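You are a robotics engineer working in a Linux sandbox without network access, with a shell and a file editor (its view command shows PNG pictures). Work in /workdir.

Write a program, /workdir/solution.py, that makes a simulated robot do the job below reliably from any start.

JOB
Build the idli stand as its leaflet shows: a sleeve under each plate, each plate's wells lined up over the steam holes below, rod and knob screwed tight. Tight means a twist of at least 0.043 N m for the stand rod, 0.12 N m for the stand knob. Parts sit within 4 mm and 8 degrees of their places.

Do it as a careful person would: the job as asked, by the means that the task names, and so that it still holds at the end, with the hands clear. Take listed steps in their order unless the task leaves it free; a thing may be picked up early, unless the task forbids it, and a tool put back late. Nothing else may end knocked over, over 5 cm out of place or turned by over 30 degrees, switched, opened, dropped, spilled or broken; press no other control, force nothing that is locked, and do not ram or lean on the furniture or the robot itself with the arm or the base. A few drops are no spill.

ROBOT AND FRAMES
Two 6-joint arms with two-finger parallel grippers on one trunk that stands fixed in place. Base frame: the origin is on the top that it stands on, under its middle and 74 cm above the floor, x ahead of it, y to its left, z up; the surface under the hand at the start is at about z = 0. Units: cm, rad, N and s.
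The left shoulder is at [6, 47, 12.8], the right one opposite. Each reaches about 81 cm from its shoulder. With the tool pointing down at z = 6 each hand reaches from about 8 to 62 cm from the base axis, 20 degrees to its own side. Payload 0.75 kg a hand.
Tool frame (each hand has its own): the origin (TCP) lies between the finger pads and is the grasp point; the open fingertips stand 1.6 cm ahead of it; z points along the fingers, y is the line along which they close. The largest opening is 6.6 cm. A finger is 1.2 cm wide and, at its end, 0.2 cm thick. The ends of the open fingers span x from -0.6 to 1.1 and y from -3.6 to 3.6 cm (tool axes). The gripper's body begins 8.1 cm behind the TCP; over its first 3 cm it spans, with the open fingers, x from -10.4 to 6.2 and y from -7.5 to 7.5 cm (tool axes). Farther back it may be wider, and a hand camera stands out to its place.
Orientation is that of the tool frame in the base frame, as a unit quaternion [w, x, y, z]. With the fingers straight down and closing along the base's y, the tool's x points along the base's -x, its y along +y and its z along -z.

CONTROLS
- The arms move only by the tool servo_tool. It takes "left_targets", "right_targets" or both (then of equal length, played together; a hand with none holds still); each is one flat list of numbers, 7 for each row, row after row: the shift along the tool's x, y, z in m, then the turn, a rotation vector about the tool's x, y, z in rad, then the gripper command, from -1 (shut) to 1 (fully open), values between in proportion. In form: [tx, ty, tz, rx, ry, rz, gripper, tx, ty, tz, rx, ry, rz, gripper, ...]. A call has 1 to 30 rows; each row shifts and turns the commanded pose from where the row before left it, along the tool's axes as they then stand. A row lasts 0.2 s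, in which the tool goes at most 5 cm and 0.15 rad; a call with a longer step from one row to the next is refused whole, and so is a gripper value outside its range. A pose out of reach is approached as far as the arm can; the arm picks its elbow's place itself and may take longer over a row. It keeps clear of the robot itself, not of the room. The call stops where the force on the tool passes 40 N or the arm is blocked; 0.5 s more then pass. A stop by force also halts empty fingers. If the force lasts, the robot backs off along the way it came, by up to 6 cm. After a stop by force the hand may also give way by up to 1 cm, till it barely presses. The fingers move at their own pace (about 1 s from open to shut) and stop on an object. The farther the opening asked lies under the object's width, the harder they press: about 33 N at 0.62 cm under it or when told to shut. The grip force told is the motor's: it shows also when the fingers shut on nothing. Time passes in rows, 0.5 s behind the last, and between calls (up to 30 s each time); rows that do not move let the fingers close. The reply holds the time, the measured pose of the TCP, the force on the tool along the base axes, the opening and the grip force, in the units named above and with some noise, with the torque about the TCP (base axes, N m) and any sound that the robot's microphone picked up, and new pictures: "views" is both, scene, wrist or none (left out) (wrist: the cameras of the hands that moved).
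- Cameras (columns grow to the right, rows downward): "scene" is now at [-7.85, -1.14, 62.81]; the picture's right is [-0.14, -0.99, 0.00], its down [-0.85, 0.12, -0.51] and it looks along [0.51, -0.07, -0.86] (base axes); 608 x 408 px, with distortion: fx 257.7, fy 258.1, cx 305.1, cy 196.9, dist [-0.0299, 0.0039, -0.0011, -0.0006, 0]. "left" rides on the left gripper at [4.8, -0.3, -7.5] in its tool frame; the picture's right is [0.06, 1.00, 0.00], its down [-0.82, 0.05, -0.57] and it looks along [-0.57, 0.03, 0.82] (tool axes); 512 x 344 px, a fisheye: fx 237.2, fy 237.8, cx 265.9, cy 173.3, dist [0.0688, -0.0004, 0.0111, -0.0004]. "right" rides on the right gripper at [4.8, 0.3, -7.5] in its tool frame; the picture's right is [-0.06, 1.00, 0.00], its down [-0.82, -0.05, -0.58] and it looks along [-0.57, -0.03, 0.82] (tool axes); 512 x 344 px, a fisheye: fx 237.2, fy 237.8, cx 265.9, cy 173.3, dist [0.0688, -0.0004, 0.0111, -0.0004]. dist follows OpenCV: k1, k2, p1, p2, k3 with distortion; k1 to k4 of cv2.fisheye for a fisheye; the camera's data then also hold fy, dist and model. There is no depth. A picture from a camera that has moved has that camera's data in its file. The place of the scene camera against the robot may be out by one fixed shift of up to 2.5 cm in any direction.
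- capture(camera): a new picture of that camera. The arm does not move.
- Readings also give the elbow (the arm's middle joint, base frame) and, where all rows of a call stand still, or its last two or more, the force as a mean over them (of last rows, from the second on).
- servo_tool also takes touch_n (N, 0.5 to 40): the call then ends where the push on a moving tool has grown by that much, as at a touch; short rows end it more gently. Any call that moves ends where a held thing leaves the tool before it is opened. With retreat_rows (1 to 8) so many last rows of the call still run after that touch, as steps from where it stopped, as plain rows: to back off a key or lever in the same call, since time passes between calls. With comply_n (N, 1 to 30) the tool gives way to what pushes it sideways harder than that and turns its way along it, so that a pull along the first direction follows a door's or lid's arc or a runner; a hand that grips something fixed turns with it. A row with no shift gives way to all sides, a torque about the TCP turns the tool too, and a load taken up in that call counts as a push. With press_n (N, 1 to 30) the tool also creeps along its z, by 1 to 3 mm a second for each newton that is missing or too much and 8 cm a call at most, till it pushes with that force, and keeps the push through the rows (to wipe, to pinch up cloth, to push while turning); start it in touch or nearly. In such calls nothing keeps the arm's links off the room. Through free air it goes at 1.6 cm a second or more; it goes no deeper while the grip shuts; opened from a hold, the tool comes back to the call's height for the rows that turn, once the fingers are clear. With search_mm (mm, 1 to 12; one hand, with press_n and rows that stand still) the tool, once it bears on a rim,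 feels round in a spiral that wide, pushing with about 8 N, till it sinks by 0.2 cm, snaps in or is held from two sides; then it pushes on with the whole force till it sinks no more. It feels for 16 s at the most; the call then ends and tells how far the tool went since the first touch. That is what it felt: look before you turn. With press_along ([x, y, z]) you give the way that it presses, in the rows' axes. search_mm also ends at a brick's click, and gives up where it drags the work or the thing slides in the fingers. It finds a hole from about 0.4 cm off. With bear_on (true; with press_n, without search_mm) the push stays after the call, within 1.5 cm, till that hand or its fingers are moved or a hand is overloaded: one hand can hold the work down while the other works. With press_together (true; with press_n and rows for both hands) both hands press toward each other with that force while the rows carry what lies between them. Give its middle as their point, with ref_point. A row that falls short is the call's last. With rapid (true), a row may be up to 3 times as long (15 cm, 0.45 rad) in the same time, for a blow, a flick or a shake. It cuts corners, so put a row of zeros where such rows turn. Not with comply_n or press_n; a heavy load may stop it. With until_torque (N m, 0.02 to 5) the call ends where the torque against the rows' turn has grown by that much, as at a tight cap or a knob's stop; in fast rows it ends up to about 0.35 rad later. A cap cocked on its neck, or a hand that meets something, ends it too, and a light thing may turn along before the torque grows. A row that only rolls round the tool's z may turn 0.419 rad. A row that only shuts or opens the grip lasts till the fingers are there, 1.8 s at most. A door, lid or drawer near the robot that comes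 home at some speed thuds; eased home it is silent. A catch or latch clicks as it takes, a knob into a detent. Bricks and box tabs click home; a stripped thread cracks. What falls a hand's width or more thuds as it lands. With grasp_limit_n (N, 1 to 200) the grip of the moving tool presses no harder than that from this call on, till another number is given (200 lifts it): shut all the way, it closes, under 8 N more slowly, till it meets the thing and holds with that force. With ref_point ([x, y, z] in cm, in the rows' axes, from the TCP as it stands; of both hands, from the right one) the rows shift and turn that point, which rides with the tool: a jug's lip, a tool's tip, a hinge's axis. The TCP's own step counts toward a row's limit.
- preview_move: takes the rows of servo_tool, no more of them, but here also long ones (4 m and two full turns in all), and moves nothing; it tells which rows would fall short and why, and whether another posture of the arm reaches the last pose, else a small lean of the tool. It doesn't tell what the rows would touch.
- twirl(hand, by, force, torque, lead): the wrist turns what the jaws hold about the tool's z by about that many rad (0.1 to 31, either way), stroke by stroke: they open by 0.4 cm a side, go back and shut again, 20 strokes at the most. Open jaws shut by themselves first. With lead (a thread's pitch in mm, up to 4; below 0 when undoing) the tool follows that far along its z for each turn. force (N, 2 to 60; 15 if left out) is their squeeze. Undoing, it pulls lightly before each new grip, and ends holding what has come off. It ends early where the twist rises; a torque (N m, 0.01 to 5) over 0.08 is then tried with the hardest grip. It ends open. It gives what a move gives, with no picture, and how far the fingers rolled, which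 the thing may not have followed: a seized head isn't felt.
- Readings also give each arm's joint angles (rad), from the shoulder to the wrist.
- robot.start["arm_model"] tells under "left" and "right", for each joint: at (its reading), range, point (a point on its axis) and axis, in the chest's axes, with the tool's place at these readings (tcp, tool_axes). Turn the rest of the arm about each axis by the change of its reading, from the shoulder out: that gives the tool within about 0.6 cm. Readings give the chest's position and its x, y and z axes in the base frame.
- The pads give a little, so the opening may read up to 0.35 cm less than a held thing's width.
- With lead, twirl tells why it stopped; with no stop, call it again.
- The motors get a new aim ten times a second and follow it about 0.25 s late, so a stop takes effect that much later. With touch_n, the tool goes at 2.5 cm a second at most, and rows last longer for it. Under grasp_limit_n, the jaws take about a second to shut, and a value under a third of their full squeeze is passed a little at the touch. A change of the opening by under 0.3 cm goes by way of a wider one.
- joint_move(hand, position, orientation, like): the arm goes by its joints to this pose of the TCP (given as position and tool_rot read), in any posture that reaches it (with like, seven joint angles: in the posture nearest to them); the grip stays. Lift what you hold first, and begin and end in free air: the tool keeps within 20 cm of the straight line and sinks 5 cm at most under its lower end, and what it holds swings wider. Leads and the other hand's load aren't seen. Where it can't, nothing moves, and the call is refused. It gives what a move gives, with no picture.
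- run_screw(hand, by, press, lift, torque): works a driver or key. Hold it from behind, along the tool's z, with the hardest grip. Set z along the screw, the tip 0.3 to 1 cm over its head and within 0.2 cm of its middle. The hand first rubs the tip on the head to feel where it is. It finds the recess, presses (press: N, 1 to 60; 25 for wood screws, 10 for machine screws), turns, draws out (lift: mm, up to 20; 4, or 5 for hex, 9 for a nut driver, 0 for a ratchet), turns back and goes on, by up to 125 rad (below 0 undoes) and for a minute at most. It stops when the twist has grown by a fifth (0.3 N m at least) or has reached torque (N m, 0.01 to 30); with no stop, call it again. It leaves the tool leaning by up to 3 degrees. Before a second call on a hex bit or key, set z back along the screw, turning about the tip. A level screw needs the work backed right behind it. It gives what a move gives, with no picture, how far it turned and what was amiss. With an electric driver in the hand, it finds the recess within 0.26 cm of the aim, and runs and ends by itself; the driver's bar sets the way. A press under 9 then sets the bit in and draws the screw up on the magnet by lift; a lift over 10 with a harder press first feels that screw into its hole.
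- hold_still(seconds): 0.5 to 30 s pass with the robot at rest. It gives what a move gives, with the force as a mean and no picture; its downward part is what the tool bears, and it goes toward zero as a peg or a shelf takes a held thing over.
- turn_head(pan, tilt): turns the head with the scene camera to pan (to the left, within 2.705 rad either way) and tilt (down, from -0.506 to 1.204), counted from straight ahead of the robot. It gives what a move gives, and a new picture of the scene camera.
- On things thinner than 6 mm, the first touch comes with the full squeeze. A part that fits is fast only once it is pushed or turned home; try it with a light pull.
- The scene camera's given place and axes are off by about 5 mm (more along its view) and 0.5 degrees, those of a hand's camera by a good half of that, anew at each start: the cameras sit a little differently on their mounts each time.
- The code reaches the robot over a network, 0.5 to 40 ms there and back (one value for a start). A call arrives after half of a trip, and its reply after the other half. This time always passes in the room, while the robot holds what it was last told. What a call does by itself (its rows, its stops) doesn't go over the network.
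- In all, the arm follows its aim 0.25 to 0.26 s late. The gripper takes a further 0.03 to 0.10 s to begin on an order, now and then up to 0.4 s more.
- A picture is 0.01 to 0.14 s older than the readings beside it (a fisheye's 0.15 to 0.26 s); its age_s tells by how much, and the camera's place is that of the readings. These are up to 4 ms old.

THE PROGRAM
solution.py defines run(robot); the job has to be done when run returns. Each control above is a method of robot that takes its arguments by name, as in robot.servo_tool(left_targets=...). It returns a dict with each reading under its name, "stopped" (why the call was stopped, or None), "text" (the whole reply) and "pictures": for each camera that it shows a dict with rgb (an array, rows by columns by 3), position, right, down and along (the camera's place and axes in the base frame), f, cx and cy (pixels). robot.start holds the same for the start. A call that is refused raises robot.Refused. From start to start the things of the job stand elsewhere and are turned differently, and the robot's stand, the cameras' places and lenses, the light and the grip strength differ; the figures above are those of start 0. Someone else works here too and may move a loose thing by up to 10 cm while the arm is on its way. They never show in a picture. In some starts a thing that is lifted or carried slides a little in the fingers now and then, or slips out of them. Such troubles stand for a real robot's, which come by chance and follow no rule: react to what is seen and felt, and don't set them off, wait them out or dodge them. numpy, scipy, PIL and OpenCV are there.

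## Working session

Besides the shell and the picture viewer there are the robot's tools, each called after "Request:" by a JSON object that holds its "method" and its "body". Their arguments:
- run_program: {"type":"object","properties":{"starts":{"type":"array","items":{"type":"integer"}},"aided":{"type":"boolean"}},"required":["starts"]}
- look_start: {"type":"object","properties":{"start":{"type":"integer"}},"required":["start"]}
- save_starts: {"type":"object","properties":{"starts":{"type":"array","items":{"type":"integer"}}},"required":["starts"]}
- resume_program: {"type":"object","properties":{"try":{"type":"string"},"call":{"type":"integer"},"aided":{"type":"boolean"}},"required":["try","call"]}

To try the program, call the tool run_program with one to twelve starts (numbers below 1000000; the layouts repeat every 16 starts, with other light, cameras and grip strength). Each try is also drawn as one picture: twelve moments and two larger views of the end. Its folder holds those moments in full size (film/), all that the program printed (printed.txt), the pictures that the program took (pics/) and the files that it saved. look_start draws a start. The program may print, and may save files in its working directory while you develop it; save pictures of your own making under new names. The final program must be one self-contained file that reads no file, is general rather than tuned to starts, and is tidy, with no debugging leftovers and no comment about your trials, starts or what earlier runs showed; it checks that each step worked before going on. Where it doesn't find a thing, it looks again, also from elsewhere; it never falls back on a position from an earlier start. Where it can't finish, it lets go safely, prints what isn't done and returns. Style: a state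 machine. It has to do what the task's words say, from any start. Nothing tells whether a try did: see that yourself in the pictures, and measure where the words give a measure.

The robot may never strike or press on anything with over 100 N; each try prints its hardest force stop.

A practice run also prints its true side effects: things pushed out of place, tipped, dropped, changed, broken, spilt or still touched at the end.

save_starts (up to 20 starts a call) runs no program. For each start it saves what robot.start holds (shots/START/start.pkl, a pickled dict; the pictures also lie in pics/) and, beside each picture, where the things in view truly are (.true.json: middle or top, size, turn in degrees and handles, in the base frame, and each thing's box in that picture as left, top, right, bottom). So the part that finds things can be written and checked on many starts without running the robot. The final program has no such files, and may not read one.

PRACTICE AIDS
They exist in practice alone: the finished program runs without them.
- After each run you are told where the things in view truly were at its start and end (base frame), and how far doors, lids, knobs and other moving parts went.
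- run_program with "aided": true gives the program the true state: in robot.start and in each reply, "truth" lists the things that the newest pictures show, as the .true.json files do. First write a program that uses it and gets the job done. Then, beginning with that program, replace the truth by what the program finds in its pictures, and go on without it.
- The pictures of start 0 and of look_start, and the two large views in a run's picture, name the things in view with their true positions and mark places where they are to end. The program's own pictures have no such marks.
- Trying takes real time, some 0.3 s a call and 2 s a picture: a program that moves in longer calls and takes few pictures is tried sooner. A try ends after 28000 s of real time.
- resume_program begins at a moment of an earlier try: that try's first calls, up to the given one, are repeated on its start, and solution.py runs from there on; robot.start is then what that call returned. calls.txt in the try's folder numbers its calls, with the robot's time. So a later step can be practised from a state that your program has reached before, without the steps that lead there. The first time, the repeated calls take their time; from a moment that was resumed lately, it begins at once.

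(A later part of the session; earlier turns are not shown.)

```bash
cd /workdir && ls && ls dev src && wc -l src/*.py
```

```text
dev
pics
runs
shots
solution.py
src
start0
dev:
__pycache__
build.py
core.py
crop.py
dims.py
ed.py
ex.py
fing.py
fing2.py
fit0.py
fit1.py
fit2.py
fits.py
fr1.py
fric.py
go.sh
har.py
hv.py
k2.py
kin.py
lag.py
lag2.py
lag3.py
lib.py
mont.py
ov.py
planv.py
prof.py
rp.py
side.py
state_cal0.pkl
state_pl1.pkl
state_pl2.pkl
state_pl3.pkl
state_pl4.pkl
state_rod1.pkl
state_rod2.pkl
state_rod3.pkl
state_rod4.pkl
state_sl1.pkl
stubset.py
surv.py
t1.py
t2.py
tcal.py
tplan.py
trod.py
tstub.py

src:
10_geometry.py
20_camera.py
30_model.py
40_parts.py
42_things.py
45_finding.py
50_calibration.py
55_room.py
60_arm.py
65_plans.py
70_bench.py
75_skills.py
80_job.py
   125 src/10_geometry.py
   277 src/20_camera.py
    83 src/30_model.py
   123 src/40_parts.py
    65 src/42_things.py
   164 src/45_finding.py
    82 src/50_calibration.py
   143 src/55_room.py
   170 src/60_arm.py
   176 src/65_plans.py
   101 src/70_bench.py
   240 src/75_skills.py
   430 src/80_job.py
  2179 total
```

```bash
cd /workdir && cat src/80_job.py
```

```text
# -------------------------------------------------------------------------- the state machine

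PATIENCE = 9                 # troubles with one part before the job is given up
GIVE = 0.15                  # of the fingers, when they push the rod against something


class Job:
    """Each state is a method that does one step, checks it and returns the next state."""

    def __init__(self, robot):
        self.rig, self.bench = Rig(robot), Bench()
        self.hands = [Hand(arm, self.bench) for arm in self.rig.arms]
        self.hand = self.hands[0]       # the hand at work
        self.part = self.grip = None    # what it is to take, and how
        self.seat = self.fall = None    # where its load is to go, and from how high
        self.top = None                 # the top of the rod as that hand has measured it
        self.calibrated = False
        self.over_rod = False           # whether the load would go on the rod if it fell
        self.twist = 0.0                # by how much the plates below the top one are turned off their places
        self.heights = {}               # of rod and knob before they were turned
        self.tight = set()
        self.misses = 0                 # tries to fit the present load
        self.troubles = Counter()       # by the number of parts on the stand

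    @property
    def helper(self):
        return next(hand for hand in self.hands if hand is not self.hand)

    @property
    def wanted(self):
        """The kind of part that goes on next."""
        return ORDER[len(self.bench.stack)]

    def run(self, state):
        while state:
            try:
                state = state()
            except Trouble as trouble:
                print(f"{state.__name__}: {trouble}")
                state = self.recover if self.is_patient() else self.give_up

    def is_patient(self):
        """Counts a trouble and tells whether to go on."""
        self.troubles[len(self.bench.stack)] += 1
        return self.troubles[len(self.bench.stack)] < PATIENCE

    # Getting to know the robot and the table.

    def clear_view(self):
        """Measures the fingers in their cameras and swings both arms up and aside."""
        for arm in self.rig.arms:
            self.rig.calibration.add_fingers(arm.side, find_fingers(self.rig.robot.start["pictures"][arm.side], arm))
            waist = arm.joints[0]
            drawn_in = placed(pointing(0, [0])[0], 0 * Z, (SHOULDER[arm.side] + 25 * level(waist)) * (1, 1, 0) + 29 * Z)
            arm.follow(arm.model.joints_for(np.array([drawn_in, PARKING[arm.side]])), 23)
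        return self.map_table

    def map_table(self):
        self.rig.call("turn_head", pan=0.0, tilt=1.0)
        calibration, view = self.rig.calibration, self.rig.scene_view()
        for fit in find_plates(view, (-5, 70, -75, 65), rough=True):
            calibration.add_plate(fit, 5)
        if len(calibration.marks) < 3:
            raise Trouble("too few plates are in sight")
        calibration.solve()
        view.pose = calibration.scene_pose(view.told)
        self.bench.frame(view)
        self.bench.survey(view)
        return self.calibrate

    def calibrate(self):
        """Each arm looks at the plates on its side in six postures."""
        calibration = self.rig.calibration
        postures = [(-50, 10, 20), (40, 25, 28), (50, 0, 20), (-40, 20, 28), (-30, 25, 21), (60, 5, 25)]
        for hand in self.hands:
            shoulder = SHOULDER[hand.arm.side]
            plates = sorted(calibration.marks, key=lambda mark: apart(mark, shoulder))[:3]
            for index, (aside, tilt, distance) in enumerate(postures):
                point = np.array([*plates[index // 2][:2], PLATE_FLOOR])
                tools, cost = vantages(hand.arm, self.bench.things, point[None], distance, [tilt], 8, least=4)
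                cost += 8 * abs(wrap(heading(tools[:, :3, 1]) - heading(point - shoulder) - (90 + aside) * DEG))
                if np.isfinite(cost).any():
                    hand.go(tools[cost.argmin()], margin=5)
                    view = hand.look(exact=True)
                    for fit in find_plates(view, around(view.eye, 35), rough=True):
                        calibration.add_plate(fit, 7)
                    misses = calibration.solve()
            hand.park()
        if np.median(misses) > 5:
            raise Trouble("the pictures of the plates do not agree")
        self.bench.loose, self.bench.leaflet, self.calibrated = [], None, True
        return self.survey

    def survey(self):
        for hand in (self.hand, self.helper):
            hand.park()
        if not self.calibrated:
            return self.map_table
        view = self.rig.scene_view()
        self.bench.frame(view)
        self.bench.survey(view)
        return self.choose

    def choose(self):
        """Settles on the next step."""
        stack, load = self.bench.stack, self.hand.arm.load
        if load:
            return self.bring_rod if load.kind == "rod" else self.aim if self.misses < 5 else self.put_back
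        if stack and "rod" not in self.tight:
            return self.hold_foot
        if len(stack) == len(ORDER):
            return self.finish if "knob" in self.tight else self.screw_knob
        return self.search if self.missing() else self.plan

    def missing(self):
        """What is needed next and has not been found."""
        if not self.bench.foot:
            return "foot"
        return None if any(part.kind == self.wanted for part in self.bench.loose) else self.wanted

    def search(self):
        """Goes over the table with the cameras of the hands, outward from where the last part was."""
        near, far, right, left = self.bench.area
        spots = [np.array([x, y, 1.0]) for x in np.linspace(near + 10, far - 10, 4)
                 for y in np.linspace(right + 10, left - 10, 6)]
        last = self.part.place if self.part else 0 * Z
        for spot in sorted(spots, key=lambda spot: apart(spot, last)):
            hand = self.hands[int(spot[1] < 0)]
            if hand is not self.hand:
                self.hand.park()
                self.hand = hand
            for view in itertools.islice(hand.views_of(spot[None], 26, (0, 20, 40), 8), 1):
                self.bench.take_in(view, around(spot, 18))
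            if not self.missing():
                return self.choose
        raise Trouble(f"no {self.missing()} is to be found")

    # Taking a part.

    def seats(self):
        """The poses in which the next part may come to rest, and the height at which it enters."""
        bench = self.bench
        kind, yaws = self.wanted, AZIMUTHS
        if kind == "plate" and bench.plates:
            yaws = heading(bench.plates[-1].pose[:, 0]) - self.twist + WELL_STEP * (np.arange(3) + 0.5)
        entry = BOSS_TOP if kind == "rod" else bench.rod_top[2] - HANDLING[kind].mouth
        return standing(*bench.foot.place[:2], SEATS[len(bench.stack)], yaws), entry

    def plan(self):
        """Chooses the next part, the arm and the grip, such that the part can then be fitted."""
        bench, options = self.bench, []

        def reluctance(part):
            return 0.12 * apart(part.place, bench.foot.place) + 4 * part.failures + 5 * part.upright

        parts = sorted((part for part in bench.loose if part.kind == self.wanted), key=reluctance)
        for rank, part in enumerate(parts):
            for hand in self.hands if rank < 2 or not options else ():
                tools, cost = grip_costs(hand.arm, part, bench.things)
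                tools, cost = tools[cost.argsort()[:40]], np.sort(cost)[:40]
                holds = ways_up(part, inverse(tools) @ part.pose)
                others = [thing for thing in bench.things if thing is not part]
                fitting, _ = fit_costs(hand.arm, part.kind, holds.reshape(-1, 4, 4), *self.seats(), others)
                cost = cost + fitting.min(1).reshape(holds.shape[:2]).min(0) + reluctance(part)
                options += [(price, hand, part, tool) for price, tool in zip(cost, tools) if np.isfinite(price)]
        if not options:
            raise Trouble(f"no {parts[0].kind} can be taken and fitted")
        _, self.hand, self.part, self.grip = min(options, key=lambda option: option[0])
        return self.pick

    def pick(self):
        hand, part = self.hand, self.part
        part.failures += 1
        hold = hand.take_hold(part, self.grip)
        self.bench.loose.remove(part)
        self.bench.rod_in_holder &= part.kind != "rod"
        hand.arm.load, self.misses = Thing(part.kind, hold), 0
        hand.arm.slide(raised(hand.arm.tool, 7), 10)
        hand.look()
        return self.choose

    def put_back(self):
        """Sets the load down where it was taken."""
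        hand, part = self.hand, self.part
        goal = part.pose @ inverse(hand.arm.load.pose)
        hand.go(raised(goal, 7))
        hand.arm.home_in(raised(goal, 4), hand.arm.load.place, 0.1)
        hand.arm.slide(raised(goal, 0.1), 4, free=False)
        self.bench.loose.append(part)
        self.bench.rod_in_holder |= part.kind == "rod"
        hand.let_go(part.kind)
        raise Trouble(f"the {part.kind} did not go on and was put back")

    def choose_seat(self):
        """Settles how the load is to go on; returns the tool's pose as it enters."""
        arm, (seats, entry) = self.hand.arm, self.seats()
        holds = ways_up(self.part, arm.load.pose)
        cost, falls = fit_costs(arm, arm.load.kind, holds, seats, entry, self.bench.things)
        way, spin = cheapest(list(np.ndindex(cost.shape)), cost, f"fit the {arm.load.kind}")
        arm.load.pose, self.part.pose = holds[way], ways_up(self.part, self.part.pose)[way]
        self.seat, self.fall = seats[spin], falls[way, spin]
        return raised(self.seat, entry - self.seat[2, 3]) @ inverse(arm.load.pose)

    # The rod.

    def tip_at(self, height, aside=0 * Z):
        """The tool's pose when the tip of the rod is so high over the hole of the foot, and so far beside it."""
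        tip = self.bench.foot.place + (BOSS_TOP + height) * Z + aside
        return pose(tip, self.seat[:3, :3]) @ inverse(self.hand.arm.load.pose)

    def peck(self, aside):
        """Lowers the tip of the rod on the foot; returns how deep it gets."""
        hand, arm = self.hand, self.hand.arm
        hand.find_hole()
        arm.home_in(self.tip_at(0.5, aside), arm.load.place, 0.08)
        arm.slide(self.tip_at(-0.85, aside), 3, free=False)
        return BOSS_TOP - GIVE - hand.held.place[2]

    def bring_rod(self):
        """Holds the rod over the foot and feels, beside the hole, how far down its tip reaches."""
        arm = self.hand.arm
        self.hand.go(raised(self.choose_seat(), 3.5))
        arm.load.pose = arm.load.pose @ pose(self.peck(0.7 * arm.tool[:3, 1]) * Z)
        return self.insert_rod

    def insert_rod(self):
        """Tries the hole where it is seen, and then a little to each side."""
        hand, arm = self.hand, self.hand.arm
        for aside in (0 * Z, 0 * Z, *0.14 * level(np.array([0, 180, 90, 270]) * DEG)):
            arm.slide(self.tip_at(3.5))
            if self.peck(aside) > 0.25:
                arm.slide(raised(arm.tool, 0.05), 3, free=False)
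                self.bench.stack.append(Thing("rod", standing(*self.bench.foot.place[:2], SEATS[0])))
                hand.let_go("rod")
                return self.survey
        raise Trouble("the rod does not go into the foot")

    def hold_foot(self):
        """One hand holds the foot, and draws it a little way if the other cannot stand upright over it."""
        bench, foot, options = self.bench, self.bench.foot, []
        shifts = np.vstack([0 * Z] + [length * level(AZIMUTHS) for length in (1.5, 2.5, 3.3, 4, 6, 9, 12)])
        lengths, others = norm(shifts, axis=1), [thing for thing in bench.things if thing not in (foot, *bench.stack)]
        for hand in self.hands:
            room = Room(hand.arm, others, FULL_OPENING)
            clear = room.gaps(foot.place + np.linspace(0.3 * shifts, shifts, 8)).min(0) > FOOT_RADIUS + 0.4
            farther = norm((foot.place + shifts - SHOULDER[hand.arm.other.side])[:, :2], axis=1)
            cost = (room.cost(hand.upright_over(foot.place + shifts + 27 * Z)) + np.clip(farther - 59, 0, 6)
                    + 0.4 * lengths + 10 * (lengths > 4.2))
            options += [(price, hand, shift) for price, shift in zip(np.where(clear | (lengths == 0), cost, np.inf), shifts)]
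        _, self.hand, shift = cheapest(options, [option[0] for option in options], "turn the rod")
        helper, turning = self.helper, Thing("turning hand", shifted(foot.pose, shift))
        tools, cost = grip_costs(helper.arm, foot, bench.things)
        cost += Room(helper.arm, others + [turning], 2).cost(shifted(tools, shift), 0.3)
        helper.take_hold(foot, cheapest(tools, cost, "hold the foot"))
        if shift.any():
            helper.arm.slide(shifted(helper.arm.tool, shift), 4, free=False)
        bench.move_stand(foot.place + shift)
        helper.inspect(foot, near=False)
        bench.move_stand(foot.place)
        foot.pose = standing(*foot.place[:2])
        return self.screw_rod

    def screw_rod(self):
        """Runs the rod in with a light grip, and then turns it with the hardest till the fingers slip."""
        hand = self.hand
        hand.arm.span = HANDLING["rod"].opening
        top = hand.find_rod_top(hand.upright_over(self.bench.rod_top + 4 * Z))
        to_go, place = top[2] - self.heights.setdefault("rod", top[2]) + SCREWED_IN, top - 2.0 * Z
        hand.straddle(place)
        hand.run_in("rod", place, min(to_go, SCREWED_IN), 15)
        hand.tighten("rod", place, 0.055, 0.15)
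        hand.arm.run_rows(rolling(0.9, rate=0.1))
        hand.leave_screw("rod")
        self.helper.let_go("foot")
        self.bench.stack[0].pose[2, 3] = SEATS[0] - SCREWED_IN
        return self.check_rod

    def check_rod(self):
        """A rod that is tight has sunk by the length of its thread."""
        top = self.hand.find_rod_top(self.hand.upright_over(self.bench.rod_top + 4 * Z))
        if self.heights["rod"] - top[2] < SCREWED_IN / 2:
            raise Trouble("the rod has not sunk")
        self.tight.add("rod")
        return self.survey

    # Sleeves, plates and knob.

    def aim(self):
        self.misses += 1
        self.top = self.hand.find_rod_top(raised(self.choose_seat(), 3.5))
        self.seat = shifted(self.seat, self.top - self.bench.rod_top)
        self.seat[:2, 3] = self.top[:2]
        return self.thread

    def tool_at(self, depth):
        """The tool's pose when the rod's top is so far inside the hole of the load."""
        load = self.hand.arm.load
        return pose(self.top - (HANDLING[load.kind].mouth + depth) * Z, self.seat[:3, :3]) @ inverse(load.pose)

    def entry(self):
        """Where the top of the rod is, seen from the mouth of the load's hole."""
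        load = self.hand.held
        return self.top - carry(load.pose, HANDLING[load.kind].mouth * Z)

    def thread(self):
        """Brings the hole of the load over the top of the rod and on to it."""
        hand, arm = self.hand, self.hand.arm
        way = HANDLING[arm.load.kind]
        hand.go(self.tool_at(-3))
        self.over_rod = True
        for heights in ((1.1, 0), (2.3, 1, 0), (2.3, 1, 0)):
            arm.home_in(self.tool_at(-0.5), carry(arm.load.pose, way.mouth * Z), 0.12, heights)
            hand.look()
            if norm(self.entry()[:2]) < 0.17:
                break
        for push in (0.9, 1.4):
            arm.slide(self.tool_at(push), 3, free=False)
            hand.look()
            if self.entry()[2] > way.entered:
                return self.release if arm.load.kind == "knob" else self.lower
        arm.slide(raised(arm.tool, 3.5))
        self.over_rod = False
        return self.choose

    def lower(self):
        arm = self.hand.arm
        goal = raised(self.seat, self.fall) @ inverse(arm.load.pose)
        start = (arm.tool - goal)[2, 3]
        for height, speed in ((start - 1.5, 3), (1.2, 7), (0, 4), (0, 3)):
            if 0 <= height < (arm.tool - goal)[2, 3] - 0.25:
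                arm.slide(raised(goal, height), speed, free=False)
        return self.release

    def release(self):
        kind, stack = self.wanted, self.bench.stack
        stack.append(Thing(kind, standing(*self.top[:2], SEATS[len(stack)], heading(self.seat[:, 0]))))
        self.over_rod = False
        self.hand.let_go(kind)
        return self.check

    def check(self):
        """Looks whether the part sits in its place."""
        bench, part = self.bench, self.bench.stack[-1]
        self.hand.arm.span = FULL_OPENING
        fit = self.hand.find_seated(part)
        if not fit:
            bench.stack.pop()
            raise Trouble(f"the {part.kind} is not on the stand")
        if part.kind == "plate":
            part.pose = standing(*part.place, heading(fit.pose[:, 0]))
            if len(bench.plates) > 1:
                error = wrap(heading(part.pose[:, 0]) - heading(bench.plates[-2].pose[:, 0]) - WELL_STEP / 2, WELL_STEP)
                if max(abs(error), abs(self.twist + error)) > 4.5 * DEG:
                    return self.turn_plate
                self.twist += error
        return self.survey

    def turn_plate(self):
        """Takes the top plate by its rim once more and sets it down as it should be turned."""
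        bench, hand, plate = self.bench, self.hand, self.bench.stack[-1]
        if not self.is_patient():
            raise Trouble("a plate does not line up")
        tools, cost = grip_costs(hand.arm, plate, bench.things)
        hold = hand.take_hold(plate, cheapest(tools, cost, "turn the plate"))
        self.top[:2] = plate.place[:2]
        bench.stack.pop()
        hand.arm.load, self.over_rod = Thing("plate", hold), True
        hand.look()
        seats, _ = self.seats()
        self.seat = seats[abs(wrap(heading(seats[:, :, 0]) - heading(hand.held.pose[:, 0]))).argmin()]
        self.seat[:3, 3] = hand.held.place
        hand.arm.slide(raised(self.seat, 0.6) @ inverse(hand.arm.load.pose), 4, free=False)
        hand.look()
        return self.lower

    def screw_knob(self):
        bench, knob = self.bench, self.bench.stack[-1]
        others = [thing for thing in bench.things if thing not in (knob, bench.stack[0])]
        costs = [Room(hand.arm, others, FULL_OPENING).cost(hand.upright_over(knob.place + np.outer([3, 7], Z))).max()
                 for hand in self.hands]
        hand = self.hand = cheapest(self.hands, costs, "turn the knob")
        hand.arm.span = HANDLING["knob"].opening
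        place = hand.find_knob(knob)
        to_go = place[2] - self.heights.setdefault("knob", place[2]) + SCREWED_IN
        place = place + 3.3 * Z
        hand.straddle(place)
        hand.run_in("knob", place, min(to_go, SCREWED_IN), 8)
        hand.tighten("knob", place, 0.18, 0.08)
        hand.leave_screw("knob")
        knob.pose[2, 3] = SEATS[-1] - SCREWED_IN
        return self.check_knob

    def check_knob(self):
        if self.heights["knob"] - self.hand.find_knob(self.bench.stack[-1])[2] < SCREWED_IN / 2:
            raise Trouble("the knob has not sunk")
        self.tight.add("knob")
        return self.survey

    # The ends.

    def recover(self):
        """Frees the hands after a trouble."""
        arm = self.hand.arm
        with contextlib.suppress(Trouble):
            self.hand.look()
        if self.over_rod and (not arm.load or self.entry()[2] > HANDLING[arm.load.kind].entered):
            return self.release
        self.over_rod = False
        for hand in (self.hand, self.helper):
            hand.back_away()
        return self.survey

    def finish(self):
        print("The idli stand is built.")

    def give_up(self):
        steps = [self.put_back] * bool(self.hand.arm.load)
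        for step in steps + [move for hand in self.hands for move in (hand.back_away, hand.park)]:
            with contextlib.suppress(Trouble):
                step()
        left = [f"fit the {kind}" for kind in ORDER[len(self.bench.stack):]]
        left += [f"tighten the {kind}" for kind in ("rod", "knob") if kind not in self.tight]
        print("Not done:", ", ".join(left))


def run(robot):
    job = Job(robot)
    job.run(job.clear_view)
```

```bash
cd /workdir && cat src/75_skills.py src/70_bench.py
```

```text
# ------------------------------------------------------------------------------------- skills

PARKING = {side: placed(pointing(0, [0])[0], 0 * Z, (31, 0.94 * at[1], 29)) for side, at in SHOULDER.items()}
STUB_POINTS = np.array([[0, 0, -0.3], [0, 0, 0.6], [0, 0, -1.8], [0.7, 0, -0.5], [-0.7, 0, -0.5],
                        [0, 0.7, -0.5], [0, -0.7, -0.5]])
PITCH, STROKE = 0.1, 5.4     # of the threads; the angle through which the wrist turns in one go


class Hand:
    """What one arm and its camera do among the things of the bench."""

    def __init__(self, arm, bench):
        self.arm, self.bench = arm, bench

    def go(self, tool, margin=2.5):
        self.arm.travel(tool, self.bench.things, margin)

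    def park(self, margin=2.5):
        if not self.arm.load:
            self.arm.span = FULL_OPENING
        self.go(PARKING[self.arm.side], margin)

    def withdraw(self, distance):
        """Draws the fingers back along their length, as far as the arm can."""
        tools = self.arm.tool @ pose(np.multiply.outer([-1, -0.7, -0.4], distance * Z))
        for tool in tools[within_range(self.arm.model.joints_for(tools))][:1]:
            self.arm.slide(tool, 10)

    def let_go(self, kind):
        self.arm.load = None
        self.arm.set_opening(HANDLING[kind].release)
        self.withdraw(9 if kind == "rod" else 6)

    @property
    def held(self):
        """The load with its pose on the bench."""
        return Thing(self.arm.load.kind, self.arm.tool @ self.arm.load.pose)

    def look(self, exact=False):
        """Takes a picture and measures the load in it; returns it with the load left out."""
        arm, load = self.arm, self.arm.load
        view = arm.view(exact)
        if not load:
            return view
        if abs(arm.opening - HANDLING[load.kind].width) > 0.45:
            arm.load = None
            raise Trouble(f"the {load.kind} is not in the fingers")
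        {"plate": self.measure_plate, "rod": self.measure_rod}.get(load.kind, self.measure_load)(view)
        return view.without([self.held])

    def measure_load(self, view):
        arm, load = self.arm, self.arm.load
        slack = [DEG, 3 * DEG, DEG, 0.25, 0.05, 0.03 if load.kind == "rod" else 0.25]
        fit = seek(view, mounted(OUTLINES[load.kind], load.pose), arm.tool, slack, 0.5)
        if fit.quality > 0.3:
            load.pose = inverse(arm.tool) @ fit.pose @ load.pose

    def measure_rod(self, view):
        """The shaft tells how the rod leans, and a closer match where its tip is."""
        self.measure_load(view)
        rod = self.held
        fit = seek_thin(view, lambda eye: tip_outline(eye, 1.5), rod.pose, 0.4, 1.8)
        if fit.quality > 0.6:
            self.arm.load.pose[:3, 3] = carry(inverse(self.arm.tool), view.on_level(fit.pose[:3, 3], rod.place[2]))

    def measure_plate(self, view):
        """A plate swings and droops about the pinch, which is too thin to tell whether it is there."""
        arm, load = self.arm, self.arm.load
        pinch = carry(inverse(load.pose), PINCH)
        turns = [DEG * (swung * Z + droop * unit(np.cross(Z, pinch)))
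                 for swung in np.arange(-21, 22, 1.5) for droop in np.arange(-9, 10, 3)]
        holds = load.pose @ pose(pinch, turn(turns)) @ pose(-pinch)
        hold = holds[scores(view, plate_outline(carry(inverse(self.held.pose), view.eye)), arm.tool @ holds, 3).argmax()]
        fit = seek(view, mounted(plate_outline, hold), arm.tool, [2 * DEG, 3 * DEG, 2 * DEG, 0.3, 0.2, 0.3])
        if fit.quality > 0.5:
            load.pose = inverse(arm.tool) @ fit.pose @ hold
            return
        pixels = view.project(carry(self.held.pose, circle(PLATE_FLOOR * Z, WELL_OFFSET, 24, EITHER)[:, :3]))
        if (sample(view.blue, pixels) * view.shows(pixels)).mean() > 0.15:
            arm.load = None
        raise Trouble("the plate is not where it should be in the fingers")

    def views_of(self, points, distance, tilts, size):
        """Pictures of some points, each from a new side."""
        tools, cost = vantages(self.arm, self.bench.things, points, distance, tilts, size)
        while np.isfinite(cost).any():
            tool = tools[cost.argmin()]
            self.go(tool)
            yield self.look(exact=True)
            cost = np.where(norm(tools[:, :3, 1] - tool[:3, 1], axis=1) < 0.7, np.inf, cost)

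    def views_near(self, tool, place, size):
        """Pictures of a small thing from several sides, with the tool turned as it will be at work."""
        points = place + size * STUB_POINTS
        for viewpoint in sides(self.arm, *viewpoints(self.arm, self.bench.things, tool, points, 1.5 * size), place):
            self.go(viewpoint)
            yield self.look(exact=True)

    def find_stub(self, tool, top, shaft=2.5):
        """Measures the top of the rod, below which so much of its shaft is bare."""
        fits = (seek_thin(view, lambda eye: stub_outline(eye, shaft), pose(top)) for view in self.views_near(tool, top, 1))
        return pinpoint(top, fits, "the top of the rod")

    def find_rod_top(self, tool):
        """Measures the top of the rod that stands in the foot, and so the place of the stand."""
        bench = self.bench
        below = bench.stack[-1] if len(bench.stack) > 1 else bench.foot
        top = self.find_stub(tool, bench.rod_top, np.clip(bench.rod_top[2] - STUB_LENGTH - below.place[2] - 2.9, 0, 2.5))
        bench.move_stand(top)
        return top

    def find_hole(self):
        """Measures the tip of the rod in the fingers and the hole of the foot in one picture."""
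        view = self.look(exact=True)
        fit = seek(view, foot_outline, self.bench.foot.pose, upright_within(0.5, 0.3))
        if fit.quality < 0.45:
            raise Trouble("the foot is not where it was")
        fit = seek(view, boss_outline, fit.pose, upright_within(0.1, 0.05))
        self.bench.move_stand(view.on_level(carry(fit.pose, BOSS_TOP * Z), BOSS_TOP))

    def find_knob(self, knob):
        """Measures the knob that sits on the rod, and so the place of the stand."""
        views = self.views_near(self.upright_over(knob.place + 7 * Z), knob.middle + 0.8 * Z, 1.5)
        fits = (seek(view, knob_outline, knob.pose, upright_within(0.45, 0.3)) for view in views)
        place = pinpoint(knob.place, fits, "the knob")
        self.bench.move_stand(place)
        return place

    def find_seated(self, part):
        """Matches the part that was last put on the stand; looks from up to three sides."""
        if part.kind == "plate":
            views = self.views_of(part.place + np.array([PLATE_FLOOR * Z, *WELLS]), 19, (12, 25, 0), 4)
        else:
            views = self.views_of(part.place + np.outer([2.4, 0.5], Z), 15, (25, 38, 12), 3)
        for view in itertools.islice(views, 3):
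            if part.kind == "plate":
                fits = find_plates(view.without(self.bench.stack[:1]), around(part.place, 9), height=part.place[2])
            else:
                fits = [seek(view, OUTLINES[part.kind], part.pose, upright_within(0.3, 0.3))]
            for fit in fits:
                if fit.quality > 0.33 and norm(fit.pose[:3, 3] - part.place) < (1.2 if part.kind == "plate" else 0.7):
                    return fit
        return None

    def inspect(self, part, near):
        """Finds a part anew in a picture, from near by or from farther off."""
        view, bench = self.look(exact=near), self.bench
        others, fit = bench.besides(part, bench.holder), None
        if HANDLING[part.kind].rim:
            slack = upright_within(0.3 if near else 0.7, 0.3, 3 * DEG if part.kind == "plate" else 0.3 * DEG)
            hiding = [thing for thing in others if thing.kind == "rod"]
            fit = seek(view.without(hiding), OUTLINES[part.kind], part.pose, slack)
            fit = fit if fit.quality > 0.45 and fit.shown > 0.3 else None
        elif near:
            face = next(height for kind, _, height, _ in RESTS if kind == part.kind)
            mark, _, fit = rate(view, view.without(others), part.kind, part.pose, face)
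            fit = fit if mark > 0.35 else None
        else:
            fits = [fit for kind, fit in find_small_parts(view, around(part.middle, 7), others, bench.holder)
                    if kind == part.kind and apart(carry(fit.pose, 1.5 * Z), part.middle) < 2.5]
            fit = fits[0] if fits else None
        if not fit:
            raise Trouble(f"the {part.kind} is not where it was")
        part.pose = fit.pose

    def take_hold(self, part, grip):
        """Looks at a part, comes down round it and shuts the fingers on it."""
        arm, way = self.arm, HANDLING[part.kind]
        arm.span = way.opening
        if part.kind == "rod":
            top = carry(part.pose, ROD_LENGTH * Z)
            part.pose = shifted(part.pose, self.find_stub(raised(grip, 9), top) - top)
            self.go(backed_off(same_grip(part, grip)))
            arm.slide(raised(same_grip(part, grip), 2.5), 10)
        else:
            self.go(backed_off(grip))
            self.inspect(part, near=False)
            arm.slide(raised(same_grip(part, grip), 3), 10)
            self.inspect(part, near=True)
        grip = same_grip(part, grip)
        arm.home_in(grip, PAD, 0.25)
        hold = inverse(arm.tool) @ part.pose
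        hold[1, 3] = (inverse(grip) @ part.pose)[1, 3]
        self.shut_on(part.kind)
        return hold

    def upright_over(self, place):
        """The tool pose, with the wrist's last joint half way, that points straight down at a place."""
        return placed(pointing(heading(place - SHOULDER[self.arm.side]), [0])[..., 0, :, :], 0 * Z, place)

    def straddle(self, place):
        """Comes straight down till the open fingers stand round a screw."""
        self.go(self.upright_over(place + 4 * Z))
        self.arm.home_in(self.upright_over(place), 0 * Z, 0.1, (2.3, 1, 0))
        self.arm.rest()

    def wind_back(self, kind, place):
        """Opens the fingers round a screw and turns the wrist back for a new stroke."""
        arm = self.arm
        arm.set_opening(HANDLING[kind].width + 1.2, then=rolling(-STROKE / 2 - arm.joints[5]))
        off = arm.tool[:3, 3] - place
        if not -SCREWED_IN - 0.4 < off[2] < 0.5 or norm(off[:2]) > 0.3:
            arm.home_in(shifted(arm.tool, -off), 0 * Z, 0.15)
            arm.rest()

    def shut_on(self, kind, force=200, then=np.zeros((0, 6))):
        self.arm.set_opening(0, force, then)
        if abs(self.arm.opening - HANDLING[kind].width) > 0.45:
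            raise Trouble(f"the fingers did not close on the {kind}")

    def run_in(self, kind, place, depth, force):
        """Turns a screw in by so much, with a grip so light that it slips if the screw seats."""
        advance = PITCH * STROKE / (2 * np.pi)
        for _ in range(round(depth / advance)):
            self.wind_back(kind, place)
            self.shut_on(kind, force, rolling(STROKE, advance))

    def tighten(self, kind, place, torque, rate):
        """Turns a screw with the hardest grip till it resists with this torque three times running."""
        for _ in range(4):
            self.wind_back(kind, place)
            self.shut_on(kind)
            if all(self.arm.run_rows(rolling(angle, rate=rate), until_torque=torque) for angle in (3.2, 0.6, 0.6)):
                return
        raise Trouble(f"the {kind} does not get tight")

    def leave_screw(self, kind):
        self.arm.set_opening(HANDLING[kind].release, then=rolling(-self.arm.joints[5]))
        self.withdraw(5)

    def back_away(self):
        """Gets clear of whatever the hand or its load may touch."""
        arm = self.arm
        if arm.load:
            arm.slide(raised(arm.tool, 3))
        elif Room(arm, self.bench.things, arm.opening).clearance(arm.joints) < 1.5:
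            arm.set_opening(min(arm.opening + 1.6, FULL_OPENING))
            self.withdraw(6)


# --------------------------------------------------------------------------- what lies where

# The parts in the order in which they go on the foot, and the heights at which they come to rest.
ORDER = ["rod"] + ["sleeve", "plate"] * 6 + ["knob"]
SEATS = [1.2] + [low + 3.1 * storey for storey in range(6) for low in (BOSS_TOP, 3.4)] + [21.2]
SCREWED_IN = 0.6             # how far rod and knob sink as they are screwed tight


class Bench:
    """What is known of the things on the table."""

    def __init__(self):
        self.area = self.holder = self.leaflet = self.foot = None
        self.fittings = [Thing("mast", np.eye(4))] + [Thing("pedestal", standing(*at[:2])) for at in SHOULDER.values()]
        self.bounds = [Thing("pole", np.eye(4))]
        self.loose, self.stack = [], []
        self.rod_in_holder = True

    @property
    def things(self):
        return self.bounds + self.solids

    @property
    def solids(self):
        known = [self.holder, self.leaflet, self.foot]
        return self.fittings + [thing for thing in known if thing] + self.loose + self.stack

    @property
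    def plates(self):
        return [part for part in self.stack if part.kind == "plate"]

    @property
    def rod_top(self):
        return carry(self.stack[0].pose, ROD_LENGTH * Z)

    def besides(self, *left_out):
        return [thing for thing in self.solids if thing not in left_out]

    def move_stand(self, place):
        for thing in [self.foot] + self.stack:
            thing.pose[:2, 3] = place[:2]

    def frame(self, view):
        """Finds the table and the walls round it."""
        self.area = find_table(view)
        if not self.area:
            raise Trouble("the table is not in sight")
        _, back, right, left = self.area
        self.bounds[1:] = [Thing("wall", standing(back, 0)), Thing("wall", standing(0, right, 0, -np.pi / 2)),
                           Thing("wall", standing(0, max(left, 62), 0, np.pi / 2))]

    def survey(self, view):
        """Brings all up to date from a picture of the whole table."""
        if len(self.plates) < 2:
            self.holder = find_holder(view, self.area) or self.holder
        if self.holder and not self.leaflet:
            x, y, _ = self.holder.place
            self.leaflet = find_leaflet(view, (x - 6, x + 18, y - 16, y + 16))
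        self.take_in(view, self.area)

    def take_in(self, view, area):
        """Brings the stand and the loose parts up to date from a picture of an area."""
        area = np.clip(area, np.repeat(self.area[::2], 2), np.repeat(self.area[1::2], 2))
        self.follow_stack(view)
        fixed = self.besides(*self.fittings, *self.loose, *([] if self.plates else [self.foot, *self.stack]))
        found = [Thing("plate", fit.pose) for fit in find_plates(view.without(fixed), area)]
        if self.rod_in_holder and self.holder:
            found.append(Thing("rod", self.holder.pose @ pose(SOCKET + BOARD[2] * Z)))
        if not self.plates:
            self.follow_foot(view.without(self.fittings + fixed + found), area)
        others = self.besides(self.holder, *self.loose) + found
        found += [Thing(kind, fit.pose) for kind, fit in find_small_parts(view, area, others, self.holder)]
        clear = view.without(others)
        for old in self.loose:
            twins = [new for new in found if apart(new.middle, old.middle) < new.radius + old.radius - 0.3]
            for twin in twins:
                twin.failures = old.failures * (twin.kind == old.kind)
            pixels = view.project(carry(old.pose, circle(old.body[0, :3], 0.6 * old.radius, 8, EITHER)[:, :3]) + Z)
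            bare = clear.shows(pixels).all() and sample(view.grey, pixels).mean() < 0.2
            if not twins and not bare and not (old.kind == "rod" and self.rod_in_holder):
                found.append(old)
        self.loose = found

    def follow_foot(self, view, area):
        fit = find_foot(view, area)
        if fit and not self.foot:
            self.foot = Thing("foot", standing(*fit.pose[:2, 3]))
        elif fit and apart(fit.pose[:3, 3], self.foot.place) > 0.6:
            self.move_stand(fit.pose[:3, 3])

    def follow_stack(self, view):
        if self.plates:
            top = self.plates[-1]
            fits = find_plates(view, around(top.place, 20), height=top.place[2])
            fit = min((fit for fit in fits if abs(fit.pose[2, 3] - top.place[2]) < 0.8),
                      key=lambda fit: apart(fit.pose[:3, 3], top.place), default=None)
            if fit and apart(fit.pose[:3, 3], top.place) > 0.8:
                self.move_stand(fit.pose[:3, 3])
                top.pose = standing(*top.place, heading(fit.pose[:, 0]))
```

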